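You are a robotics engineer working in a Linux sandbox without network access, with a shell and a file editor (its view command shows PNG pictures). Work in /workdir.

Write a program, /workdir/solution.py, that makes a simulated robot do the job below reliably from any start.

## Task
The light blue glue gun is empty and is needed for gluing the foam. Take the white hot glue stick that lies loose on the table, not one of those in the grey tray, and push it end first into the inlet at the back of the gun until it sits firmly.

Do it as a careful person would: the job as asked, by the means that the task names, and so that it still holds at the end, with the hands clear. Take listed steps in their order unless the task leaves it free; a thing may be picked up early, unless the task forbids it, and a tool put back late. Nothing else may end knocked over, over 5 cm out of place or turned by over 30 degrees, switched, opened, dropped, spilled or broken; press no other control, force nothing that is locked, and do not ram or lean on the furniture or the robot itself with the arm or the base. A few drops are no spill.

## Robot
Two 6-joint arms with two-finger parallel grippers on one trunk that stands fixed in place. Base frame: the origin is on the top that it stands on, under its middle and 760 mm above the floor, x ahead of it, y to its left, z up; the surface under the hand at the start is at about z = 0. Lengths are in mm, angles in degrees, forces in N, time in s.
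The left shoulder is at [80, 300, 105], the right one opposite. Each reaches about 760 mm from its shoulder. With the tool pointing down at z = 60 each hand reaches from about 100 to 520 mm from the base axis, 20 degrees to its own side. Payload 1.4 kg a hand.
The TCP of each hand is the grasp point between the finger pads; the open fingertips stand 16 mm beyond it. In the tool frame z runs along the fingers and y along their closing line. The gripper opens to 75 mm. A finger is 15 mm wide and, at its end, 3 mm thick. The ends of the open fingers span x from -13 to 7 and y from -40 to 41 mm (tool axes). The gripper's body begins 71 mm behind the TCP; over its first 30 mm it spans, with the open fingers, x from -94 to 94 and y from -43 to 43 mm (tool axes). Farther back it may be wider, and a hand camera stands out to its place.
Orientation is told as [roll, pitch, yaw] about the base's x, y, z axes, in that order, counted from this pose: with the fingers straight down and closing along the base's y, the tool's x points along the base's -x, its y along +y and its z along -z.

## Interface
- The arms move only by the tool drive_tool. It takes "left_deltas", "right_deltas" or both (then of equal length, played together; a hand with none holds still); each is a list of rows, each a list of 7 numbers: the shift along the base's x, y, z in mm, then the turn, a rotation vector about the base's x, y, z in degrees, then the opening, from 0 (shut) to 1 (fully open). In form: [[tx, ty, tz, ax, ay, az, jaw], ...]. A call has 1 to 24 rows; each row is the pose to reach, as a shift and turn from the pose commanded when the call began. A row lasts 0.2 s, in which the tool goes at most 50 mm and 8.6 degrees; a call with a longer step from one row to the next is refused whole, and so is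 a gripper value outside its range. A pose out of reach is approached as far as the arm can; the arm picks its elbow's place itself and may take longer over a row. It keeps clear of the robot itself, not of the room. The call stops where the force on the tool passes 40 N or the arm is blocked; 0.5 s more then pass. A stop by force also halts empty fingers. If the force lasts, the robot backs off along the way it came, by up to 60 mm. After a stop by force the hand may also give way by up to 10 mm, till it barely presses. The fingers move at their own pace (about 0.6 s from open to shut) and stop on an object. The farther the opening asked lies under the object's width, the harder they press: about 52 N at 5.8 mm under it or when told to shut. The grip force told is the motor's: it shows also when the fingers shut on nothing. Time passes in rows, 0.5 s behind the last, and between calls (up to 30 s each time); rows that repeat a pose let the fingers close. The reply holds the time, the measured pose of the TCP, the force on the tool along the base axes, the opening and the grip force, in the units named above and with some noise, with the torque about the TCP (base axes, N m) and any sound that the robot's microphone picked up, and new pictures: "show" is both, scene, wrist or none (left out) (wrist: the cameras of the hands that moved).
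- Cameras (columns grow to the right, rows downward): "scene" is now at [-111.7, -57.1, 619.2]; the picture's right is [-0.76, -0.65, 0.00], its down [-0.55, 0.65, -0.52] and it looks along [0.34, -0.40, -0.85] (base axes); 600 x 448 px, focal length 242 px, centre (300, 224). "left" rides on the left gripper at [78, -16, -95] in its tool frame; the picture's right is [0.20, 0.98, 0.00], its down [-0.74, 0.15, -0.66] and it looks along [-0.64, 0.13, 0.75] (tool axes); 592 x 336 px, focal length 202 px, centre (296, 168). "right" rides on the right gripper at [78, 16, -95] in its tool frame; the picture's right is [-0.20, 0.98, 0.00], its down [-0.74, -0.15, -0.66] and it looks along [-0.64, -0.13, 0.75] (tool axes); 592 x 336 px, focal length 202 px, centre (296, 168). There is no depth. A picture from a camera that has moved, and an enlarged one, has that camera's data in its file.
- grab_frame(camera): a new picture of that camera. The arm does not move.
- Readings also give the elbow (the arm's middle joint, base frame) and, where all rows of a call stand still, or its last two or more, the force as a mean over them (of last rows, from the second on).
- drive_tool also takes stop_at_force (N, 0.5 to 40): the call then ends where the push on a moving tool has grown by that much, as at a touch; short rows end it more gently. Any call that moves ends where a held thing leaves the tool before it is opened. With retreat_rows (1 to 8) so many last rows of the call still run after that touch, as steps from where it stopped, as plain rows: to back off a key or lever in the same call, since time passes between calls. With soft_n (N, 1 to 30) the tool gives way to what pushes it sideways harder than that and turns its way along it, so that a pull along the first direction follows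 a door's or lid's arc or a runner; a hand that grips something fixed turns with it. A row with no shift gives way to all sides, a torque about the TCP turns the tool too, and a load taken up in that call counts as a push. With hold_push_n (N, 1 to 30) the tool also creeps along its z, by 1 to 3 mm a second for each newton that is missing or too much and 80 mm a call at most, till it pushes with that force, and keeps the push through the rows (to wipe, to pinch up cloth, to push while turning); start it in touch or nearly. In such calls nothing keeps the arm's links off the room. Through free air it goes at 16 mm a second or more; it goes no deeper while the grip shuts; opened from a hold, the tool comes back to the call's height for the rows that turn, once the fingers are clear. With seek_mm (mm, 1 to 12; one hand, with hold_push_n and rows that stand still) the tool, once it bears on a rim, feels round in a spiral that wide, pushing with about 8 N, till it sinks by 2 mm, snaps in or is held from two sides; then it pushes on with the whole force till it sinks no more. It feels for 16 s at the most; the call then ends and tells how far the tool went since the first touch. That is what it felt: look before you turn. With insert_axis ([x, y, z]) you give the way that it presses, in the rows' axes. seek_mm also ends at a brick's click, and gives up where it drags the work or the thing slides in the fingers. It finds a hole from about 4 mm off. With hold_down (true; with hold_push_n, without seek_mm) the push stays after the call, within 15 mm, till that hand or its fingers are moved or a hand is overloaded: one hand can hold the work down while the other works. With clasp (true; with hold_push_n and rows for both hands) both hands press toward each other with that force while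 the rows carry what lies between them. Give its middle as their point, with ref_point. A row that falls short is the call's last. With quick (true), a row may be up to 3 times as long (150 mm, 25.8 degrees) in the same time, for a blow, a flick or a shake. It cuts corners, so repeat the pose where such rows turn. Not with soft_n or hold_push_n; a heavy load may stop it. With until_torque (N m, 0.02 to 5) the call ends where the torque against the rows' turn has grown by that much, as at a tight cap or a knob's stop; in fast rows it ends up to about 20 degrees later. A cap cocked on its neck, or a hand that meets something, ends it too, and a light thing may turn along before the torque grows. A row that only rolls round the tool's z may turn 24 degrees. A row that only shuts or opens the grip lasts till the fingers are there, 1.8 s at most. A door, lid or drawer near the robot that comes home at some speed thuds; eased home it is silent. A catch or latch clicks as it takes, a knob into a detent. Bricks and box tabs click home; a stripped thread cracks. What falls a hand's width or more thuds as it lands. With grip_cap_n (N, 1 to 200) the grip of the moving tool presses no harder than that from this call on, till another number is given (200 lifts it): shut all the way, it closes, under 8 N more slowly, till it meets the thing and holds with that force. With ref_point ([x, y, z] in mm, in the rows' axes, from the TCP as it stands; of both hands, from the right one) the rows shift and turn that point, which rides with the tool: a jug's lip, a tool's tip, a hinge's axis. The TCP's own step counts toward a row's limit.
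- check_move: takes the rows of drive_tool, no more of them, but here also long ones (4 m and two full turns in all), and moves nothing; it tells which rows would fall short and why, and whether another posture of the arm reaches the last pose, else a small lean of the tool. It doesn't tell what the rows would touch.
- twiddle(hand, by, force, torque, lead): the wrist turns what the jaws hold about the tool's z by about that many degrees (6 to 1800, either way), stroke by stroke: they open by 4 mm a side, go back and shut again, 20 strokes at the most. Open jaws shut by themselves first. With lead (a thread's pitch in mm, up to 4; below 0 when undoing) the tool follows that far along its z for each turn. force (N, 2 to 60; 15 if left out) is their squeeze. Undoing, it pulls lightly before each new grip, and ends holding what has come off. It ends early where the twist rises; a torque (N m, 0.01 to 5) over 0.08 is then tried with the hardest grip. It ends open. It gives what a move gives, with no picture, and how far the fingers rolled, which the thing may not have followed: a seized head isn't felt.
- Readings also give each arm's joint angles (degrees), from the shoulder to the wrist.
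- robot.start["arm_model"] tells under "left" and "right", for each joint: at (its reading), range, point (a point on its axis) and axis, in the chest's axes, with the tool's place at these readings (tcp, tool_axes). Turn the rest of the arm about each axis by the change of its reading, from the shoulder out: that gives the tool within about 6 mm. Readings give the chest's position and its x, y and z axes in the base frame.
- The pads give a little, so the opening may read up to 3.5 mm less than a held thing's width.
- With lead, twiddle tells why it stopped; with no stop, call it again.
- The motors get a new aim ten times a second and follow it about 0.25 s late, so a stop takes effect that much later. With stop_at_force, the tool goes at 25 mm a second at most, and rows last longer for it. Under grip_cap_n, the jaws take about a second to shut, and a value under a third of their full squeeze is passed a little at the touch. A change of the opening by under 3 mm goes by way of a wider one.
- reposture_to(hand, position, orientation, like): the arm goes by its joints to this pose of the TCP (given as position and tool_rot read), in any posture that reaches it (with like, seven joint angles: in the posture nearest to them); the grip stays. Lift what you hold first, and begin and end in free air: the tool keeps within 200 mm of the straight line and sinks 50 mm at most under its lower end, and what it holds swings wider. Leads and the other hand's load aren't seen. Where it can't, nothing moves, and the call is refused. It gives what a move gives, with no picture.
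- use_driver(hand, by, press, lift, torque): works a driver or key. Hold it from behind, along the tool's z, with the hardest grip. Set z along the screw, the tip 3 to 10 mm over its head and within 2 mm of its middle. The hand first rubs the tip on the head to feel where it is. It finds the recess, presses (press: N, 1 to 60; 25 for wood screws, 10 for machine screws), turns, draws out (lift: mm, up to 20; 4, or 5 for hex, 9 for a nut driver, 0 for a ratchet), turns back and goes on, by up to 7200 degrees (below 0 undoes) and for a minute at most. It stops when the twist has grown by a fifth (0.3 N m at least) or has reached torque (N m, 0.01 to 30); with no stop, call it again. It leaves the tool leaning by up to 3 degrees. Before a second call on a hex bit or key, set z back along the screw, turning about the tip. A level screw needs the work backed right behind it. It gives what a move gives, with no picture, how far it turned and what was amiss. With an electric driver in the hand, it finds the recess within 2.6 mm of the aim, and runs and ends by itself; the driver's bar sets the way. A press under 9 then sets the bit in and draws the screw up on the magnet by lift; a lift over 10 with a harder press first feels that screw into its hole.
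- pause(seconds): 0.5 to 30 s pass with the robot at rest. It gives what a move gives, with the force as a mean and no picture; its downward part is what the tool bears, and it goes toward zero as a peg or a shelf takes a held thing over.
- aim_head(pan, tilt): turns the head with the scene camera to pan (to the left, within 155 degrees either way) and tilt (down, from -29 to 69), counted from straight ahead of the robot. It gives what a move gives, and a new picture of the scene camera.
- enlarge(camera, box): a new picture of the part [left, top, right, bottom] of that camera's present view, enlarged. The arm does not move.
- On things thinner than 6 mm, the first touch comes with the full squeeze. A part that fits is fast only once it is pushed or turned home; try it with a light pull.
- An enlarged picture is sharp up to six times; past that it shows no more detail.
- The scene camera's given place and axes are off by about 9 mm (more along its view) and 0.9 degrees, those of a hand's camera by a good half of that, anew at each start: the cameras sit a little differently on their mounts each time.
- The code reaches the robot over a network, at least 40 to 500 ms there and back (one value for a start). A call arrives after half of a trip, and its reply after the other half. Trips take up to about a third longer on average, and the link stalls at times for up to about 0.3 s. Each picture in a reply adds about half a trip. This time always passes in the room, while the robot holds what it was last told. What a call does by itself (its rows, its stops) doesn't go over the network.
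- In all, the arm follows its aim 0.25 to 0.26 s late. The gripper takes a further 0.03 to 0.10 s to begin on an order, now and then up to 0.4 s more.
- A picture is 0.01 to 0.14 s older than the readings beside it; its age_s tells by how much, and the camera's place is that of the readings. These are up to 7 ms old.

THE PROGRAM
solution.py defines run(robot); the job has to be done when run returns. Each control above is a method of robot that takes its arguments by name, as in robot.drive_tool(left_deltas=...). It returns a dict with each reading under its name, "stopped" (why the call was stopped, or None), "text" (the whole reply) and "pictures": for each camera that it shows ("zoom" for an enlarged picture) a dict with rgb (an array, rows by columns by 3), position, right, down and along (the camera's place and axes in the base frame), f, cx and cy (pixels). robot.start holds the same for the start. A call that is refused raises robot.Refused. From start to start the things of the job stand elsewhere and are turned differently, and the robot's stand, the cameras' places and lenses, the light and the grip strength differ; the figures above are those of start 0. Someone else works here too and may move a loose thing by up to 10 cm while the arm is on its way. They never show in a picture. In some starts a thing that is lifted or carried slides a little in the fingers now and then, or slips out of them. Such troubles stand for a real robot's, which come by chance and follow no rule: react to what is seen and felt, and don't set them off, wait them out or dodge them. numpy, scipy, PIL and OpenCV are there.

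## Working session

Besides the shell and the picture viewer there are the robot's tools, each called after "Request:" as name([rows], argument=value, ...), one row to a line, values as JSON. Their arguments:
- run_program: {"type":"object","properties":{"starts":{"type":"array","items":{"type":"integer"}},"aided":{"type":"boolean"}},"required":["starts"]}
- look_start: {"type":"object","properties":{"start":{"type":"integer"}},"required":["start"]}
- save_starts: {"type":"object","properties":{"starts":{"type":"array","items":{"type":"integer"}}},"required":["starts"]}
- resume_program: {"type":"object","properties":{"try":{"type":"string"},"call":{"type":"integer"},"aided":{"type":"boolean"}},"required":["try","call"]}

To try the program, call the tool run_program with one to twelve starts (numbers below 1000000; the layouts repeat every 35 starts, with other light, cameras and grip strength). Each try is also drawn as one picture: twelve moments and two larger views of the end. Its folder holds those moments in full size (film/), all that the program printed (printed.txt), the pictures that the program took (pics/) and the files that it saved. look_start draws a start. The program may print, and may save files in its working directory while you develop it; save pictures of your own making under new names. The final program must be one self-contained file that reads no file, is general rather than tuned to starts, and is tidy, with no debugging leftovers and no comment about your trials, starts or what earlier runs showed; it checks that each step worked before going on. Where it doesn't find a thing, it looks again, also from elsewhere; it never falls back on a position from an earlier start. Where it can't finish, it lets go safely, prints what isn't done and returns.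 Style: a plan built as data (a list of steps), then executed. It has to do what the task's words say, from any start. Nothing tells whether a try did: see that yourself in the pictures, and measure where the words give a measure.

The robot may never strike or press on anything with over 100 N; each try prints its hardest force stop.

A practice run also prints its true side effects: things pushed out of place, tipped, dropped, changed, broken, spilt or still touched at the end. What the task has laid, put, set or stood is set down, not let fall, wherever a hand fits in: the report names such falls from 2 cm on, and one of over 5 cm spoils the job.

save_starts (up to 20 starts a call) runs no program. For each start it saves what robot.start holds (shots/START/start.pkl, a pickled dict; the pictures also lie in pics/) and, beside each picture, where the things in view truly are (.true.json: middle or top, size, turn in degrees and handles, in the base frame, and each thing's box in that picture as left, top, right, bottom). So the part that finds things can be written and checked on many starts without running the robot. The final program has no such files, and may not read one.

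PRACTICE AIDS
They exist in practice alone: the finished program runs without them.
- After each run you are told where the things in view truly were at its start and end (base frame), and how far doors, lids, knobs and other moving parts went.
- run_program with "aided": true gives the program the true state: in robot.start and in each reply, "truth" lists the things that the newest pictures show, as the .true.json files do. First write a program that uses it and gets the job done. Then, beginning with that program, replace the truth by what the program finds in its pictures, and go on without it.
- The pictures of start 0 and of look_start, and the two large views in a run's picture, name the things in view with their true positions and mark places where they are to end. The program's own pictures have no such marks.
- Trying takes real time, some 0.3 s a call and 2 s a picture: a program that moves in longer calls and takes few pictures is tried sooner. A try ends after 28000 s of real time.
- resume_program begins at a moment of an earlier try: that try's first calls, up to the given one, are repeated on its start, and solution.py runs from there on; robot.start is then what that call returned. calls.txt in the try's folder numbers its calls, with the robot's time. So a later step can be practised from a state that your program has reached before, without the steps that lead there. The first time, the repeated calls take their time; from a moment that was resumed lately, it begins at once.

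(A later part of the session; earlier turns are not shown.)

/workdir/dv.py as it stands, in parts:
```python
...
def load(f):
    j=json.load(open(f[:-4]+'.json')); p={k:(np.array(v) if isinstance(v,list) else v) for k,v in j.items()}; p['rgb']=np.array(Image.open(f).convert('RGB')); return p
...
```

```bash
cd /workdir && cat plan.py
```

```text
from fine import *
# ---------------------------------------------------------------- choosing poses and ways
CAMERA_AT = {'left': np.array([78, -16, -95.0]), 'right': np.array([78, 16, -95.0])}
PICK_POINT = np.array([-2, 0, 12.0])  # where the fingers pinch a stick that lies on the table
PUSH_POINT = np.array([-2, 0, 3.0])  # where they pinch it to push it home
FREE_DEPTH = 28.0  # this far the stick slides in with no force
NOTHING = np.zeros((0, 4))
GUN_BODY = np.array([(x, 0, 2, 20) for x in range(14, 90, 14)] + [(20 - k * 3, 0, -30 - k * 15, 20) for k in range(5)])
GUN_PARTS = np.array([(104, 0, 0, 12), (121, 0, 0, 8), (50, 0, -30, 12), (56, 0, -48, 12), (-18, 0, -92, 12),
                      (104, 22, -20, 10), (104, -22, -20, 10), (122, 32, -27, 10), (122, -32, -27, 10)])
FINGER_BALLS = 24


def balls_at(pose, balls):
    return np.column_stack([place(pose, balls[:, :3]), balls[:, 3]])


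def stick_balls(tip, way):
    return np.array([(*(tip - k * way), 6) for k in np.linspace(4, STICK_LEN - 4, 8)])


def hand_balls(side, gap):
    """Spheres (x, y, z, radius) that fill the hand, in the tool frame; the fingers come first."""
    fingers = [(x, s * (gap / 2 + y), z, r) for s in (1, -1)
               for z, y, r, xs in ((9, 2, 7, (-2,)), (-5, 4, 9, (-3, -15)), (-20, 8, 11, (-5, -22, -38)),
                                   (-38, 12, 14, (-8, -30, -52)), (-55, 16, 16, (-10, -42, -75))) for x in xs]
    palm = [(x, y, -82, 21) for x in (-12, -45, -78) for y in (-26, 0, 26)]
    camera = CAMERA_AT[side]
    return np.array(fingers + palm + [(-44, 0, -108, 34), (-44, 0, -135, 34), (5, 0, -110, 16),
                                      (40, camera[1] / 2, -108, 14), (80, camera[1], -105, 26)])


def arm_balls(side, q, gap, load=NOTHING):
    """Spheres that fill hand, load and arm at these joint angles; the last five are the upper arm and its foot."""
    position, axes, (shoulder, elbow, wrist, knuckle) = forward(side, q)
    hand = np.vstack([hand_balls(side, gap), load])
    links = [(knuckle, 40), ((wrist + knuckle) / 2, 38)]
    links += [(wrist + (elbow - wrist) * k, 42 + 16 * k) for k in np.linspace(0, 1, 6)]
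    links += [(elbow + (shoulder - elbow) * k, 42) for k in (0.25, 0.5, 0.75, 1)] + [(0 * shoulder + BASE[side] - 60 * Z, 50)]
    centres = np.concatenate([position[..., None, :] + hand[:, :3] @ np.swapaxes(axes, -1, -2),
                              np.stack([c for c, _ in links], -2)], -2)
    radii = np.append(hand[:, 3], [r for _, r in links])
    return np.concatenate([centres, np.broadcast_to(radii[:, None], centres.shape[:-1] + (1,))], -1)


def room_between(a, b):
    """The least distance between two sets of spheres."""
    p, q = a[..., :3], b[..., :3]
    square = (p * p).sum(-1)[..., :, None] + (q * q).sum(-1)[..., None, :] - 2 * p @ np.swapaxes(q, -1, -2)
    return (np.sqrt(np.maximum(square, 0)) - a[..., :, None, 3] - b[..., None, :, 3]).min((-1, -2), initial=500)


def room_around(balls, things, floor=10):
    """How far an arm stays from the table, the mast, the sides of the work space, itself and other things."""
    x, y, z, r = np.moveaxis(balls[..., :-2, :], -1, 0)
    mast = np.hypot(x + 0.15 * z, y) - np.where(z - r < 50, 48, 25) - r
    sides = np.maximum(500 - np.abs(y), z - 190) - r
    own = room_between(balls[..., :-13, :], balls[..., -5:, :])
    return np.minimum(np.minimum.reduce([z - r - floor, mast, sides, 700 - x - r]).min(-1),
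                      np.minimum(own, room_between(balls, things)))


def view_past(balls, eye, points):
    """For each point, how far the line of sight to it passes from the spheres."""
    way, length = unit(points - eye), np.linalg.norm(points - eye, axis=-1)
    d = balls[..., None, :, :3] - eye
    along = np.clip((d * way[:, None]).sum(-1), 0, length[:, None])
    return (np.linalg.norm(d - along[..., None] * way[:, None], axis=-1) - balls[..., None, :, 3]).min(-1)


def short_of(value, enough):
    """A cost that is nil where the value is ample and grows steeply as it runs out."""
    lack = np.maximum(0, 1 - value / enough)
    return lack ** 2 + 5 * np.maximum(0, lack - 0.9)


def pose_cost(side, poses, gap, things, load=NOTHING, floor=10):
    """The cost of candidate pose sequences (arrays of positions and axes), and the arm's spheres for each pose."""
    cost, filled = 0, []
    for pose in poses:
        q, margin = inverse(side, *pose)
        filled.append(arm_balls(side, q, gap, load))
        cost = np.maximum(cost, 3 * short_of(margin, 12) + 3 * short_of(room_around(filled[-1], things, floor), 25))
    return cost, filled


def slanted(degrees):
    """A way in the plane of the finger pads: 0 is the tool's x, 90 its z, 180 its -x."""
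    return turn(-Y, degrees) @ X


def along_bore(gun, point, way, roll, x):
    """Tool poses that put a point of the tool at x on the gun's axis, with a way of the tool along the axis."""
    side = unit(np.cross(np.cross(way, Y), way)) * np.where(way[..., :1] < 0, -1, 1)
    axes = gun[1] @ turn(X, np.asarray(roll) + 180.0) @ np.stack([way, side, np.cross(way, side)], -2)
    return place(gun, x * X) - axes @ point, axes


def angle_about_bore(gun, eyes):
    at = within(gun, eyes)
    return np.degrees(np.arctan2(at[..., 1], at[..., 2]))


def choose_feeding(side, gun, tip, way, head):
    """The roll about the gun's axis with which this hand best feeds the stick in: (cost, roll)."""
    rolls = np.arange(-110, 111, 5.0)
    far, near, deep = (along_bore(gun, tip, way, rolls, x) for x in (-35, -5, FREE_DEPTH))
    cost, filled = pose_cost(side, [far, near, deep, shifted(deep, -45 * Z)], 8, balls_at(gun, GUN_BODY[2:]))
    sight = view_past(filled[1], head, place(gun, [[-35, 0, 0], [-15, 0, 0], [5, 0, 0], [40, 0, 0]]))
    apart = np.abs(angle_about_bore(gun, near[0] + near[1] @ CAMERA_AT[side]) - angle_about_bore(gun, head))
    cost = cost + 0.5 * np.clip(1 - sight / 10, 0, 1.5).mean(-1) + 0.4 * short_of(apart + 5, 50) + 0.3 * (rolls / 90) ** 2
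    return cost.min(), rolls[cost.argmin()]


def lying_frame(tip, tail):
    """A frame at the tip of a lying stick, with x along it and z up."""
    return tip, turn(Z, heading_of(tip - tail))


def picking_pose(tip, tail, slant, out, roll):
    """The pinch of a lying stick, out from its tip."""
    return along_bore(lying_frame(tip, tail), PICK_POINT, slanted(slant), roll, -np.asarray(out)[..., None])


def choose_pick(ends, gun, head, pic):
    """The best way to pick the stick up and feed it in: (cost, hand, index of the tip, slant, out, roll)."""
    outs, rolls = (g.ravel() for g in np.meshgrid([62, 68, 74, 80.0], [0, -8, 8, -16, 16, -24, 24.0]))
    things = balls_at(gun, np.vstack([GUN_BODY, GUN_PARTS]))
    prints = np.array([(x, s * y, 0) for x in range(-14, 15, 2) for y in (7, 10, 13, 16) for s in (1, -1)])
    best = []
    for side in BASE:
        for slant in (8, 22, 154, 168):
            feeding = choose_feeding(side, gun, PICK_POINT + 68 * slanted(slant), slanted(slant), head)[0]
            for k in (0, 1):
                grip = picking_pose(ends[k], ends[1 - k], slant, outs, rolls)
                cost, filled = pose_cost(side, [grip, (grip[0] + 50 * Z, grip[1])], 22, things, floor=-40)
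                other, dark = clutter(pic, place(lying_frame(ends[k], ends[1 - k]), prints - outs[:, None, None] * X))
                hand = filled[0][:, 2:-13]
                low = np.clip(1 - (hand[..., 2] - hand[..., 3]) / 25, 0, 2)
                beneath = (np.add(*clutter(pic, hand[..., :3] * [1, 1, 0])) * low).mean(-1)
                cost = (cost + feeding + 1.5 * other.mean(-1) + 12 * dark.mean(-1) + 3 * beneath + 2 * (rolls / 24) ** 2
                        + 0.3 * ((outs - 70) / 10) ** 2 + 0.3 * (slant > 90))
                best.append((cost.min(), side, k, slant, outs[cost.argmin()], rolls[cost.argmin()]))
    return min(best)


def choose_view(side, target, things, wish, distances, load=NOTHING):
    """A pose from which this hand's camera looks down at the target; wish(eyes, q, spheres) adds the caller's cost."""
    grid = np.meshgrid(np.arange(0, 360, 15.0), [38, 50, 62, 75.0], np.arange(0, 360, 30.0), distances)
    bearing, height, roll, distance = (g.ravel() for g in grid)
    aim = turn(Z, bearing) @ turn(Y, 90 + height) @ turn(Z, roll)
    axes, eyes = aim @ turn(Y, 16.0), target - aim[..., 2] * distance[:, None]
    position = eyes - axes @ CAMERA_AT[side]
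    q, margin = inverse(side, position, axes)
    keep = margin > 3
    if not keep.any():
        return None
    q, eyes, balls = q[keep], eyes[keep], arm_balls(side, q[keep], 8 if len(load) else 75, load)
    sight = unit(target - eyes)
    d = things[:, :3] - eyes[:, None]
    along = np.clip((d * sight[:, None]).sum(-1), 0, distance[keep, None] - 70)
    hidden = (np.linalg.norm(d - along[..., None] * sight[:, None], axis=-1) - things[:, 3]).min(-1, initial=500)
    cost = (short_of(margin[keep], 10) + 5 * short_of(room_around(balls, things, 40), 40) + short_of(hidden + 10, 45)
            + distance[keep] / 600 + wish(eyes, q, balls))
    return position[keep][cost.argmin()], axes[keep][cost.argmin()]


def holding_pose(gun, x, lean, facing):
    """A pinch across the barrel's upper half, x from the inlet, the fingers leaning about the gun's y."""
    axes = gun[1] @ turn(Y, 180.0 - np.asarray(lean)) @ turn(Z, facing)
    return place(gun, np.multiply.outer(x, X) + 3 * Z) - 4 * axes[..., 2], axes


def pushing_pose(gun, slant, roll, x):
    return along_bore(gun, PUSH_POINT, slanted(slant), roll, x)


def choose_team(gun):
    """Which hand holds the gun and how, and with which roll the other pushes: (cost, holder, hold, roll)."""
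    holds = [g.ravel() for g in np.meshgrid([45, 58, 70.0], np.arange(-45, 61, 7.5), [0, 180.0])]
    pushes, tail = [g.ravel() for g in np.meshgrid(np.arange(-10, 191, 20.0), np.arange(-180, 180, 10.0))], FREE_DEPTH - STICK_LEN
    body, parts = balls_at(gun, GUN_BODY), balls_at(gun, GUN_PARTS)
    best = []
    for holder in BASE:
        grip = holding_pose(gun, *holds)
        hold_cost, held = pose_cost(holder, [grip, shifted(grip, -60 * Z)], 45, parts, floor=-5)
        hold_cost += 3 * short_of(room_between(held[0][:, FINGER_BALLS:], body), 15) + 0.2 * ((holds[1] - 15) / 50) ** 2
        push_cost, pushed = pose_cost(OTHER[holder], [pushing_pose(gun, *pushes, tail + 45), shifted(pushing_pose(gun, *pushes, tail + 20), -50 * Z)], 20, body)
        push_cost += 0.3 * np.cos(np.radians(pushes[0])) ** 2
        i, j = np.argsort(hold_cost)[:30], np.argsort(push_cost)[:60]
        apart = np.minimum(*(room_between(h[i][:, None], pushed[0][j][None]) for h in held))
        cost = hold_cost[i][:, None] + push_cost[j] + 3 * short_of(apart, 40)
        a, b = np.unravel_index(cost.argmin(), cost.shape)
        best.append((cost[a, b], holder, tuple(h[i[a]] for h in holds), tuple(p[j[b]] for p in pushes)))
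    return min(best, key=lambda b: b[0])


def find_way(side, start, goal, gap, things, load=NOTHING):
    """Joint angles from start to goal, straight or by one or two detours, that keep clear of things; None if none."""
    def spaced(*corners):
        legs = [np.linspace(a, b, int(np.abs((b - a) * [1, 1, 1, 0.6, 0.5, 0.3]).max() / 2.5) + 2)[1:]
                for a, b in zip(corners, corners[1:])]
        return np.vstack(legs)

    def spare(path):
        position, axes, _ = forward(side, np.vstack([start, path]))
        balls = arm_balls(side, path, gap, load)
        from_ends = np.linalg.norm(balls[:, None, :, :3] - ends[..., :3], axis=-1).max(-1)
        needed = np.minimum(25, (at_ends - 3 + 0.15 * from_ends).min(-1))
        reach = inverse(side, position, axes)[1]
        return min((room_around(balls, things, 20) - needed).min(), reach.min() - min(reach[0], reach[-1], 1) + 0.01)

    ends = arm_balls(side, np.array([start, goal]), gap, load)
    at_ends, chance = room_around(ends, things, 20), np.random.default_rng(0)
    routes = [(start, goal), (start, PARKED, goal)]
    for spread in np.linspace(4, 40, 150):
        bend = chance.normal(size=6) * spread - [0, spread / 2, spread / 2, 0, 0, 0]
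        shares = [chance.uniform(0, 1)] if len(routes) % 2 else [0.1, 0.9]
        routes.append((start, *[np.clip(start + k * (goal - start) + bend, LOWEST + 4, HIGHEST - 4) for k in shares], goal))
    for path in sorted((spaced(*route) for route in routes), key=len):
        if spare(path) >= 0:
            return path
    return None
```

```bash
cd /workdir && cat lib1.py && echo ------- && cat ex8.py && echo ------ && cat ex7.py && cat dv.py cat.sh
```

```text
import pickle
def proj(pic,P):
    d=np.asarray(P,float)-pic['position']
    z=d@pic['along']
    return np.stack([pic['cx']+pic['f']*(d@pic['right'])/z,pic['cy']+pic['f']*(d@pic['down'])/z],-1)
def zoom(robot,cam,pic,P,r):
    u=proj(pic,P); d=(np.asarray(P)-pic['position'])@pic['along']; h=pic['f']*r/d
    H,W=pic['rgb'].shape[:2]; h=min(h,H/2); w=h*W/H
    u=np.clip(u,[w,h],[W-w,H-h])
    return robot.enlarge(camera=cam,box=[int(u[0]-w),int(u[1]-h),int(u[0]+w),int(u[1]+h)])
class Arm:
    def __init__(s,robot,side):
        s.robot=robot; s.side=side; s.last=robot.start; s.jaw=1.0
        s.p,s.R=s.meas()
    def meas(s): return np.array(s.last[s.side+'_position'],float),rot_of(s.last[s.side+'_tool_rot'])
    def q(s): return ik(s.side,s.p,s.R)[0]
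    def play(s,poses,hold=1,quiet=False,**kw):
        while poses:
            part,poses=poses[:22],poses[22:]
            rows=[[float(v) for v in (*(p-s.p),*Rot.from_matrix(R@s.R.T).as_rotvec(degrees=True),s.jaw)] for p,R in part]
            if not poses: rows+=[rows[-1]]*hold
            s.last=s.robot.drive_tool(**{s.side+'_deltas':rows},**({k:v for k,v in kw.items() if k!='show'} if poses else kw))
            s.p,s.R=part[-1]
            if s.last['stopped']:
                print('STOP',s.last['stopped']); s.p,s.R=s.meas(); break
            if np.linalg.norm(s.meas()[0]-s.p)>15:
                print('OFF',s.p.round(),ik(s.side,s.p,s.R)[0].round(),[l for l in s.last['text'].split('\n') if not l.startswith(('left_','chest','head'))], s.robot.check_move(**{s.side+'_deltas':rows[:1]})['text']); raise SystemExit
        mp,mR=s.meas()
        if not quiet: print(s.side[0],'cmd',s.p.round(1),'err',(mp-s.p).round(1),Rot.from_matrix(mR@s.R.T).as_rotvec(degrees=True).round(1),'F',s.last[s.side+'_wrist_force'],'gap',s.last[s.side+'_finger_gap'],'t',s.last['time'])
        return s.last
    def go(s,p,R=None,jaw=None,step=30,astep=8,**kw):
        p=np.array(p,float); R=s.R if R is None else R
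        if jaw is not None: s.jaw=jaw
        d=p-s.p; rv=Rot.from_matrix(R@s.R.T).as_rotvec(degrees=True)
        n=int(max(1,np.ceil(np.linalg.norm(d)/step),np.ceil(np.linalg.norm(rv)/astep)))
        poses=[(s.p+d*(i+1)/n,Rot.from_rotvec(rv*(i+1)/n,degrees=True).as_matrix()@s.R) for i in range(n)]
        m=min(ik(s.side,*x)[1] for x in poses)
        if m<0: print('UNREACHABLE',m)
        return s.play(poses,**kw)
    def goq(s,q,jaw=None,**kw):
        if jaw is not None: s.jaw=jaw
        q0=s.q()
        for n in range(1,200):
            P,R,_=fk(s.side,np.linspace(q0,q,n+1))
            if np.linalg.norm(np.diff(P,axis=0),axis=1).max()<40 and np.degrees(Rot.from_matrix(R[1:]@R[:-1].transpose(0,2,1)).magnitude()).max()<8: break
        return s.play(list(zip(P[1:],R[1:])),**kw)
-------
def run(robot):
    A=Arm(robot,'right'); A.jaw=0; A.p=np.array([341,-190.5,169.8]); log=[]
    ax=np.array([-.808,-.042,-.588]); p0=A.p-ax*10; rng=np.random.default_rng(0)
    def rec(tag):
        r=A.last; log.append((tag,A.p,A.R,*A.meas(),r.get('right_mean force',r['right_wrist_force']),r['right_moment'],r['right_joint angles']))
    for step,tag in((1,'slow'),(8,'fast'),(0.25,'creep')):
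        for k in range(4):
            A.go(p0-ax*8,quiet=True,hold=2); rec('back')
            for j in range(4): A.go(p0+ax*4*j,step=max(step,.5) if j==0 else step,quiet=True,hold=2); rec(tag+str(j))
    for j in range(8): A.go(A.p,quiet=True,hold=2); rec('still')
    for j in range(16): A.go(A.p+[0,0,.3],quiet=True,hold=2); rec('tiny')
    pickle.dump(log,open('log.pkl','wb'))
------
def save(name,x): pickle.dump(x,open(name+'.pkl','wb'))
def T(r,name):
    c=[t for t in r['truth'] if t['name']==name]
    if name=='hot glue stick': c=sorted(c,key=lambda t:-t['centre'][2])
    return c[0] if c else None
def brief(r): print('   ',[l for l in r['text'].split('\n') if not l.startswith(('left_','chest','head','right_','right joints','time'))])
def side_view(target,want):
    rng=np.random.default_rng(0); q=rng.uniform(LO+8,HI-8,(300000,6)); q[:,0]=rng.uniform(-90,-10,len(q)); p,R,_=fk('left',q)
    cam=p+R@[78,-16,-95]; d=target-cam; dist=np.linalg.norm(d,axis=1); dt=np.einsum('nij,ni->nj',R,d)
    z=dt@[-.64,.13,.75]; u=202*(dt@[.2,.98,0])/z; v=202*(dt@[-.74,.15,-.66])/z
    low=np.min([(p+R@c)[:,2] for c in ([0,0,16],[-95,45,-65],[-95,-45,-65],[96,-16,-105])],0)
    ok=(z>0)&(abs(u)<150)&(v>-100)&(v<-40)&(low>90)&(np.linalg.norm(p-target,axis=1)>150)&(np.linalg.norm(p[:,:2],axis=1)>200)
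    cost=np.where(ok,dist/300+3*np.linalg.norm(unit(d)-want,axis=1)+abs(q[:,4:]).sum(1)/300,99); i=cost.argmin(); print(q[i].round(),cam[i].round(),cost[i]); return q[i]
class Eyes:
    def __init__(s,robot,gun): s.robot=robot; s.gun={'scene':gun,'left':gun}; s.full={}; s.n=0
    def look(s,line,reach):
        views=[]; ends=[]
        for cam in('scene','left'):
            if cam not in s.full: s.full[cam]=s.robot.grab_frame(camera=cam)['pictures'][cam]
            g=s.gun[cam]; r=zoom(s.robot,cam,s.full[cam],g[0]+g[1]@[10,0,-15],100 if s.n==0 else 80); pic=r['pictures']['zoom']
            sh,g=refine_gun(pic,g,45 if s.n==0 else 10); s.gun[cam]=g
            L=g[0]+line@g[1].T; tip=L[0]; w=unit(L[0]-L[1]); a=tip-w*max(6,line[0,0]+6)
            sc,m,wd=stick_sides(pic,a,L[1],reach,8); views.append(((pic['position']-g[0])@g[1],(m-g[0])@g[1]))
            ends.append((pic,g,round(sh,2),round(sc,2),wd.round(1)))
        line=crossing(views,line); es=[]
        for pic,g,*_ in ends:
            L=g[0]+line@g[1].T; es.append(stick_end(pic,L[1],L[0],12))
        s.n+=1
        st,gu=T(r,'hot glue stick'),T(r,'glue gun')
        print('  see',[e[2:] for e in ends],line.round(2).tolist(),np.round(es,1).tolist(),'| true',st['centre'],gu['centre'],gu['yaw'],gu['tilt'])
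        return line,es
def run(robot):
    A=Arm(robot,'right'); A.jaw=0; A.p=np.array([285.2,-196.2,133.1]); A.R=Rot.from_rotvec([-1.1,1.5,-.1],degrees=True).as_matrix()@A.R
    gun=standing([260,-199.3],-177); ax=gun[1][:,0]
    E=Eyes(robot,gun); line=np.array([[30.,0,0],[-40,0,0]]); log=[]
    for k in range(7):
        r=A.go(A.p+ax*5+[0,0,-1],step=1.5,hold=3); qm=ik('right',*A.meas())[0]; dq=A.q()-qm
        tau=jacobian('right',qm,np.zeros(3)).T@np.r_[np.array(r['right_mean force'])/1000,r['right_moment']]
        print('    dq',dq.round(2),'tau',tau.round(2),'k',(-tau/np.radians(dq)).round(0)); brief(r)
        E.look(line,6)
from fine import *
import json,pickle,time,glob
from PIL import Image
def load(f):
    j=json.load(open(f[:-4]+'.json')); p={k:(np.array(v) if isinstance(v,list) else v) for k,v in j.items()}; p['rgb']=np.array(Image.open(f).convert('RGB')); return p
def pt(u): return tuple(int(x) for x in np.clip((np.array(u)-.5)*16,-1e6,1e6))
def draw_gun(im,pic,pose,col=(255,0,0)):
    for h in outline(pic,pose): cv2.polylines(im,[np.clip((h-.5)*16,-1e6,1e6).astype(np.int32)],True,col,1,cv2.LINE_AA,4)
    a=np.radians(np.arange(0,360,15))
    for r in (4,7): cv2.polylines(im,[np.clip((project(pic,pose[0]+np.stack([0*a,r*np.cos(a),r*np.sin(a)],1)@pose[1].T)-.5)*16,-1e6,1e6).astype(np.int32)],True,(255,255,0),1,cv2.LINE_AA,4)
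def draw_line(im,pic,a,b,col=(0,255,0),r=0):
    side=unit(np.cross(b-a,a-pic['position']))
    for k in((-1,1) if np.any(r) else (0,)):
        rr=np.broadcast_to(r,2)
        cv2.line(im,pt(project(pic,a+k*rr[0]*side)),pt(project(pic,b+k*rr[1]*side)),col,1,cv2.LINE_AA,4)
def sheet(ims,cols,name='my/m.png',k=1):
    h=max(i.shape[0] for i in ims); w=max(i.shape[1] for i in ims); n=-(-len(ims)//cols)
    M=np.zeros((h*n,w*cols,3),np.uint8)
    for j,i in enumerate(ims): M[j//cols*h:j//cols*h+i.shape[0],j%cols*w:j%cols*w+i.shape[1]]=i
    if k!=1: M=cv2.resize(M,None,fx=k,fy=k,interpolation=cv2.INTER_AREA)
    cv2.imwrite(name,M[...,::-1])
def label(im,s): cv2.putText(im,s,(4,16),0,.5,(255,0,0),1,cv2.LINE_AA)
cat "$@" | grep -v -E '^from (kin|vis|gunfit|stickfit|plan|fine) import' > solution.py
```

View /workdir/start0/pics/000_scene.png

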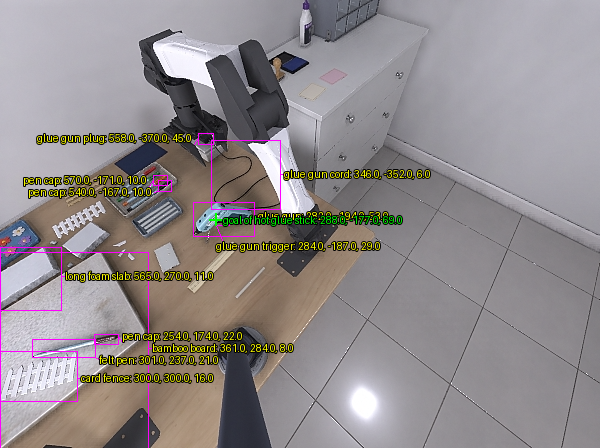

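```bash
cd /workdir && cat ex4.py && head -c 1500 runs/012_start61/calls.txt && ls runs/012_start61 && cat runs/015_start61/printed.txt | cut -c1-220 | tail -30
```

```text
def run(robot):
    R=Arm(robot,'right'); D={}
    R.goq([0,-35,80,85,0,0],quiet=True)
    s=robot.aim_head(pan=-23,tilt=55); pic=s['pictures']['scene']; D['scene']=pic
    z=zoom(robot,'scene',pic,[290,-190,0],300); D['wide']=z['pictures']['zoom']
    T=robot.start['truth']+s['truth']+z['truth']
    inlet=[t for t in T if t['name']=='glue gun inlet'][0]
    z=zoom(robot,'scene',pic,inlet['top'],110); D['gun']=z['pictures']['zoom']; T+=z['truth']
    st=[t for t in T if t['name']=='hot glue stick' and t['centre'][2]<6.5]
    if not st:
        for P in ([130,-100,0],[230,-20,0],[300,-380,0],[470,-250,0]):
            T+=zoom(robot,'scene',pic,P,90)['truth']
            st=[t for t in T if t['name']=='hot glue stick' and t['centre'][2]<6.5]
            if st: break
    if st:
        z=zoom(robot,'scene',pic,st[0]['centre'],90); D['stick']=z['pictures']['zoom']; T+=z['truth']
    D['truth']=T; D['stick_t']=st[:1]
    pickle.dump(D,open('log.pkl','wb'))
1 2.8 s drive_tool
2 4.4 s aim_head
3 4.6 s enlarge
4 7.7 s enlarge
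5 8.9 s enlarge
6 14.0 s drive_tool
7 14.2 s enlarge
8 16.2 s drive_tool
9 16.4 s enlarge
10 18.2 s drive_tool
11 20.6 s drive_tool
12 22.6 s drive_tool
13 24.1 s drive_tool
14 24.3 s enlarge
15 27.9 s drive_tool
16 29.1 s drive_tool
17 29.4 s enlarge
18 29.7 s enlarge
calls.txt
film
film.png
log.pkl
pics
printed.txt
solution.py
r cmd [ 328.8 -193.9  164.9] err [ 0.5  2.4 -0.5] [0.6 0.4 0.2] F [1.9, 0.7, 2.0] gap 5.1 t 55.6
    asked [-4.8  0.3 -0.6] read [-5.4 -0.1 -1.3]
  see [(0.96, 0.98, array([7.1, 7.1])), (0.87, 0.98, array([7.3, 7. ]))] [[-3.6, -0.42, -0.67], [-65.6, -0.72, -0.54]] [[0.8, -8.2], [0.9, -7.2]] | true [311.0, -196.0, 128.0] [245.0, -200.0, 53.0] -177.0 0
r cmd [ 324.  -194.2  161.3] err [ 0.1  1.  -1.1] [0.6 0.4 0.1] F [1.9, 1.1, 2.2] gap 5.1 t 58.5
    read [ 6.7  1.3 -0.3]
  see [(0.96, 1.0, array([7.2, 7.1])), (0.86, 0.99, array([7.3, 7. ]))] [[3.15, 0.84, -0.85], [-58.85, 0.47, -0.73]] [[0.8, -1.7], [0.8, 1.4]] | true [306.0, -197.0, 124.0] [245.0, -200.0, 53.0] -177.0 0
r cmd [ 319.1 -194.5  157.8] err [0.1 2.2 0.2] [0.7 0.4 0.2] F [3.1, 0.8, 1.0] gap 5.1 t 61.3
    read [ 5.2 -1.1  1.1]
  see [(0.93, 1.0, array([7.2, 7.1])), (0.88, 0.99, array([7.3, 7.1]))] [[8.36, -0.0, -0.07], [-53.64, -0.34, 0.1]] [[0.8, -6.7], [0.9, -4.9]] | true [301.0, -197.0, 122.0] [245.0, -200.0, 53.0] -177.0 0
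r cmd [ 314.3 -194.7  154.3] err [0.2 2.4 0.7] [0.7 0.4 0.2] F [2.6, 0.7, 0.7] gap 5.1 t 64.2
    read [ 5.6 -0.2  0.3]
  see [(0.94, 1.0, array([7.2, 7.1])), (0.88, 1.0, array([7.3, 7.2]))] [[13.92, -0.03, 0.25], [-48.08, -0.45, 0.58]] [[0.9, -12.3], [0.9, -10.4]] | true [296.0, -197.0, 119.0] [245.0, -200.0, 53.0] -177.0 0
r cmd [ 309.4 -195.   150.8] err [-0.2  2.1 -0.7] [0.6 0.5 0.2] F [2.0, 0.6, 0.5] gap 5.1 t 67.0
    read [ 7.2  0.4 -0.7]
  see [(0.94, 1.0, array([7.2, 7.1])), (0.87, 1.0, array([7.2, 7.3]))] [[21.13, 0.56, -0.07], [-40.87, -0.01, -0.18]] [[0.1, 11.7], [0.3, -13.3]] | true [291.0, -198.0, 114.0] [245.0, -200.0, 53.0] -177.0 0
r cmd [ 304.6 -195.2  147.2] err [0.6 2.1 0.9] [0.8 0.3 0.3] F [3.3, 0.9, 0.4] gap 5.1 t 69.8
    read [ 4.4 -0.2  0.4]
  see [(0.93, 1.0, array([7.2, 7.1])), (0.88, 1.0, array([7.2, 7.4]))] [[25.51, 0.57, 0.04], [-36.49, 0.1, 0.35]] [[0.1, 8.9], [0.3, -2.3]] | true [287.0, -198.0, 112.0] [245.0, -200.0, 53.0] -177.0 0
r cmd [ 299.7 -195.5  143.7] err [ 0.8  1.5 -0.3] [0.8 0.4 0.1] F [1.9, 0.6, 1.4] gap 5.1 t 72.6
    read [ 6.6  0.4 -0.9]
  see [(0.94, 1.0, array([7.2, 7.1])), (0.88, 1.0, array([7.2, 7.5]))] [[32.13, 0.57, -0.24], [-29.87, 0.23, -0.15]] [[0.1, 0.4], [0.1, -12.6]] | true [282.0, -198.0, 108.0] [245.0, -200.0, 53.0] -177.0 0
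r cmd [ 294.9 -195.7  140.2] err [1.4 2.2 0.2] [0.7 0.4 0.2] F [2.3, 0.0, 0.4] gap 5.1 t 75.5
    read [ 5.1 -0.4  0. ]
  see [(0.92, 1.0, array([7.2, 7.1])), (0.88, 1.0, array([7.3, 7.3]))] [[37.26, 0.33, 0.4], [-24.74, 0.12, -0.33]] [[0.1, -5.3], [0.1, -13.4]] | true [278.0, -198.0, 105.0] [245.0, -200.0, 53.0] -177.0 0
r cmd [ 290.  -196.   136.6] err [3.7 2.4 1.4] [ 0.8 -0.4  0.1] F [2.8, 0.6, 2.7] gap 5.1 t 78.3
    read [ 3.4 -0.2 -1.6]
  see [(0.88, 1.0, array([7.2, 7.2])), (0.89, 1.0, array([7.4, 7.3]))] [[40.61, 0.32, 0.44], [-21.39, 0.17, -0.7]] [[0.2, 11.7], [0.3, -13.4]] | true [276.0, -199.0, 103.0] [245.0, -200.0, 53.0] -177.0 0
r cmd [ 285.2 -196.2  133.1] err [7.4 2.8 1.7] [ 1.1 -1.5  0.1] F [4.8, 0.6, 4.2] gap 5.1 t 81.1
    read [ 2.5 -0.6 -3.8]
  see [(0.84, 1.0, array([7.2, 7.2])), (0.88, 1.0, array([7.4, 7.4]))] [[43.1, 0.19, 2.05], [-18.9, 0.2, -1.55]] [[0.2, 9.5], [0.1, -5.9]] | true [275.0, -199.0, 101.0] [245.0, -200.0, 53.0] -177.0 0
```

```bash
cd /workdir && python3 -c "
import pickle,numpy as np
L=pickle.load(open('my/layouts.pkl','rb'))
for k in sorted(L): v=L[k]; print(k,np.round(v['ring']).astype(int).tolist(),round(v['yaw']),np.round(v['stick']).astype(int).tolist(),np.round(v['sdir'],1))
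d=pickle.load(open('data/35.pkl','rb'))
for k in('scene','wide','gun','stick'): print(k,d[k]['rgb'].shape,d[k]['f'])
s=pickle.load(open('shots/0/start.pkl','rb')); print([k for k in s]); print([(k,type(v).__name__) for k,v in s['pictures']['left'].items()])
print([(t['name'],t.get('centre'),t.get('size')) for t in d['truth']][:40])
"
```

```text
0 [276, -208] 68 [106, -120, 4] 90.0
1 [267, -212] 62 [108, -105, 4] 90.0
2 [287, -152] -126 [439, -281, 4] 93.0
3 [353, -137] 82 [167, -95, 4] 90.0
4 [337, -206] 73 [159, -137, 4] 90.0
5 [298, -271] -89 [493, -282, 4] 90.0
6 [277, -130] 84 [89, -91, 4] 87.0
7 [224, -179] 73 [48, -104, 4] 87.0
8 [290, -135] -113 [464, -226, 4] 90.0
9 [224, -194] 178 [200, -384, 4] 90.0
10 [313, -144] -116 [477, -243, 4] 93.0
11 [307, -256] 175 [278, -444, 4] 0.0
12 [286, -134] 55 [140, -10, 4] 90.0
13 [267, -214] 10 [253, -23, 4] 93.0
14 [331, -259] -107 [427, -345, 4] 84.0
15 [337, -211] -94 [526, -242, 4] 111.0
16 [300, -269] 63 [139, -165, 4] 87.0
17 [326, -182] 53 [186, -52, 4] 90.0
18 [283, -209] 64 [120, -107, 4] 90.0
19 [206, -203] 10 [191, -12, 4] 90.0
20 [337, -166] -179 [318, -358, 6] 90.0
21 [247, -96] 90 [56, -78, 4] 90.0
22 [297, -192] 178 [287, -378, 6] 99.0
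23 [358, -195] -177 [348, -387, 4] 90.0
24 [341, -153] 71 [167, -72, 4] 93.0
25 [375, -185] 178 [348, -376, 5] 138.0
26 [260, -200] 182 [240, -391, 3] 93.0
27 [327, -94] -134 [450, -241, 4] 90.0
28 [292, -168] -97 [479, -211, 4] 90.0
29 [270, -198] 58 [119, -80, 4] 90.0
30 [283, -224] -93 [472, -252, 4] 90.0
31 [254, -100] 93 [62, -94, 4] 90.0
32 [216, -185] -90 [407, -203, 4] 90.0
33 [319, -265] 83 [132, -225, 4] 90.0
34 [282, -184] -168 [304, -374, 5] 135.0
scene (448, 600, 3) 261.7
wide (448, 600, 3) 556.8
gun (448, 600, 3) 1389.4
stick (448, 600, 3) 1563.1
['stopped', 'text', 'time', 'left_position', 'left_tool_rot', 'left_wrist_force', 'left_moment', 'left_finger_gap', 'left_finger_force', 'left_joint angles', 'left_elbow', 'right_position', 'right_tool_rot', 'right_wrist_force', 'right_moment', 'right_finger_gap', 'right_finger_force', 'right_joint angles', 'right_elbow', 'chest position', 'chest axes', 'head pan, tilt', 'pictures', 'arm_model']
[('position', 'ndarray'), ('right', 'ndarray'), ('down', 'ndarray'), ('along', 'ndarray'), ('f', 'float'), ('cx', 'float'), ('cy', 'float'), ('age_s', 'float'), ('rgb', 'ndarray')]
[('glue gun inlet', None, [8.0, 8.0]), ('bamboo board', [361.0, 284.0, 8.0], [380.0, 280.0, 16.0]), ('glue gun cord', [346.0, -352.0, 6.0], None), ('card fence', [300.0, 300.0, 16.0], [136.0, 60.0, 1.0]), ('felt pen', [301.0, 237.0, 21.0], [9.0, 9.0, 143.0]), ('glue gun', [282.0, -194.0, 53.0], [181.0, 27.0, 107.0]), ('glue gun trigger', [284.0, -187.0, 29.0], None), ('glue gun plug', [558.0, -370.0, 45.0], [36.0, 54.0, 43.0]), ('long foam slab', [565.0, 270.0, 11.0], [200.0, 88.0, 22.0]), ('foam crumb', [545.0, 398.0, 3.0], [15.0, 10.0, 6.0]), ('pen cap', [254.0, 174.0, 22.0], [11.0, 11.0, 42.0]), ('foam crumb', [508.0, 152.0, 3.0], [13.0, 10.0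, 6.0]), ('pen cap', [540.0, -167.0, 10.0], [11.0, 11.0, 42.0]), ('pen cap', [570.0, -171.0, 10.0], [11.0, 11.0, 42.0]), ('hot glue stick', [430.0, -85.0, 7.0], [7.0, 7.0, 100.0]), ('hot glue stick', [446.0, -87.0, 7.0], [7.0, 7.0, 100.0]), ('glue gun inlet', None, [8.0, 8.0]), ('bamboo board', [361.0, 284.0, 8.0], [380.0, 280.0, 16.0]), ('card fence', [300.0, 300.0, 16.0], [136.0, 60.0, 1.0]), ('felt pen', [301.0, 237.0, 21.0], [9.0, 9.0, 143.0]), ('long foam slab', [565.0, 270.0, 11.0], [200.0, 88.0, 22.0]), ('foam crumb', [545.0, 398.0, 3.0], [15.0, 10.0, 6.0]), ('pen cap', [254.0, 174.0, 22.0], [11.0, 11.0, 42.0]), ('foam crumb', [508.0, 152.0, 3.0], [13.0, 10.0, 6.0]), ('craft chick', [581.0, 436.0, 38.0], [49.0, 53.0, 75.0]), ('small foam block', [538.0, 85.0, 11.0], [90.0, 66.0, 22.0]), ('card offcut', [438.0, 45.0, 0.0], [24.0, 8.0, 1.0]), ('foam egg', [552.0, 515.0, 27.0], [46.0, 46.0, 55.0]), ('card offcut', [410.0, 36.0, 0.0], [29.0, 9.0, 1.0]), ('foam wing', [660.0, 346.0, 5.0], [26.0, 17.0, 2.0]), ('foam wing', [667.0, 311.0, 5.0], [26.0, 17.0, 2.0]), ('card offcut', [466.0, 36.0, 0.0], [34.0, 11.0, 1.0]), ('hot glue stick', [106.0, -120.0, 4.0], [7.0, 7.0, 100.0]), ('glue gun inlet', None, [8.0, 8.0]), ('bamboo board', [361.0, 284.0, 8.0], [380.0, 280.0, 16.0]), ('card fence', [300.0, 300.0, 16.0], [136.0, 60.0, 1.0]), ('felt pen', [301.0, 237.0, 21.0], [9.0, 9.0, 143.0]), ('long foam slab', [565.0, 270.0, 11.0], [200.0, 88.0, 22.0]), ('foam crumb', [545.0, 398.0, 3.0], [15.0, 10.0, 6.0]), ('pen cap', [254.0, 174.0, 22.0], [11.0, 11.0, 42.0])]
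```

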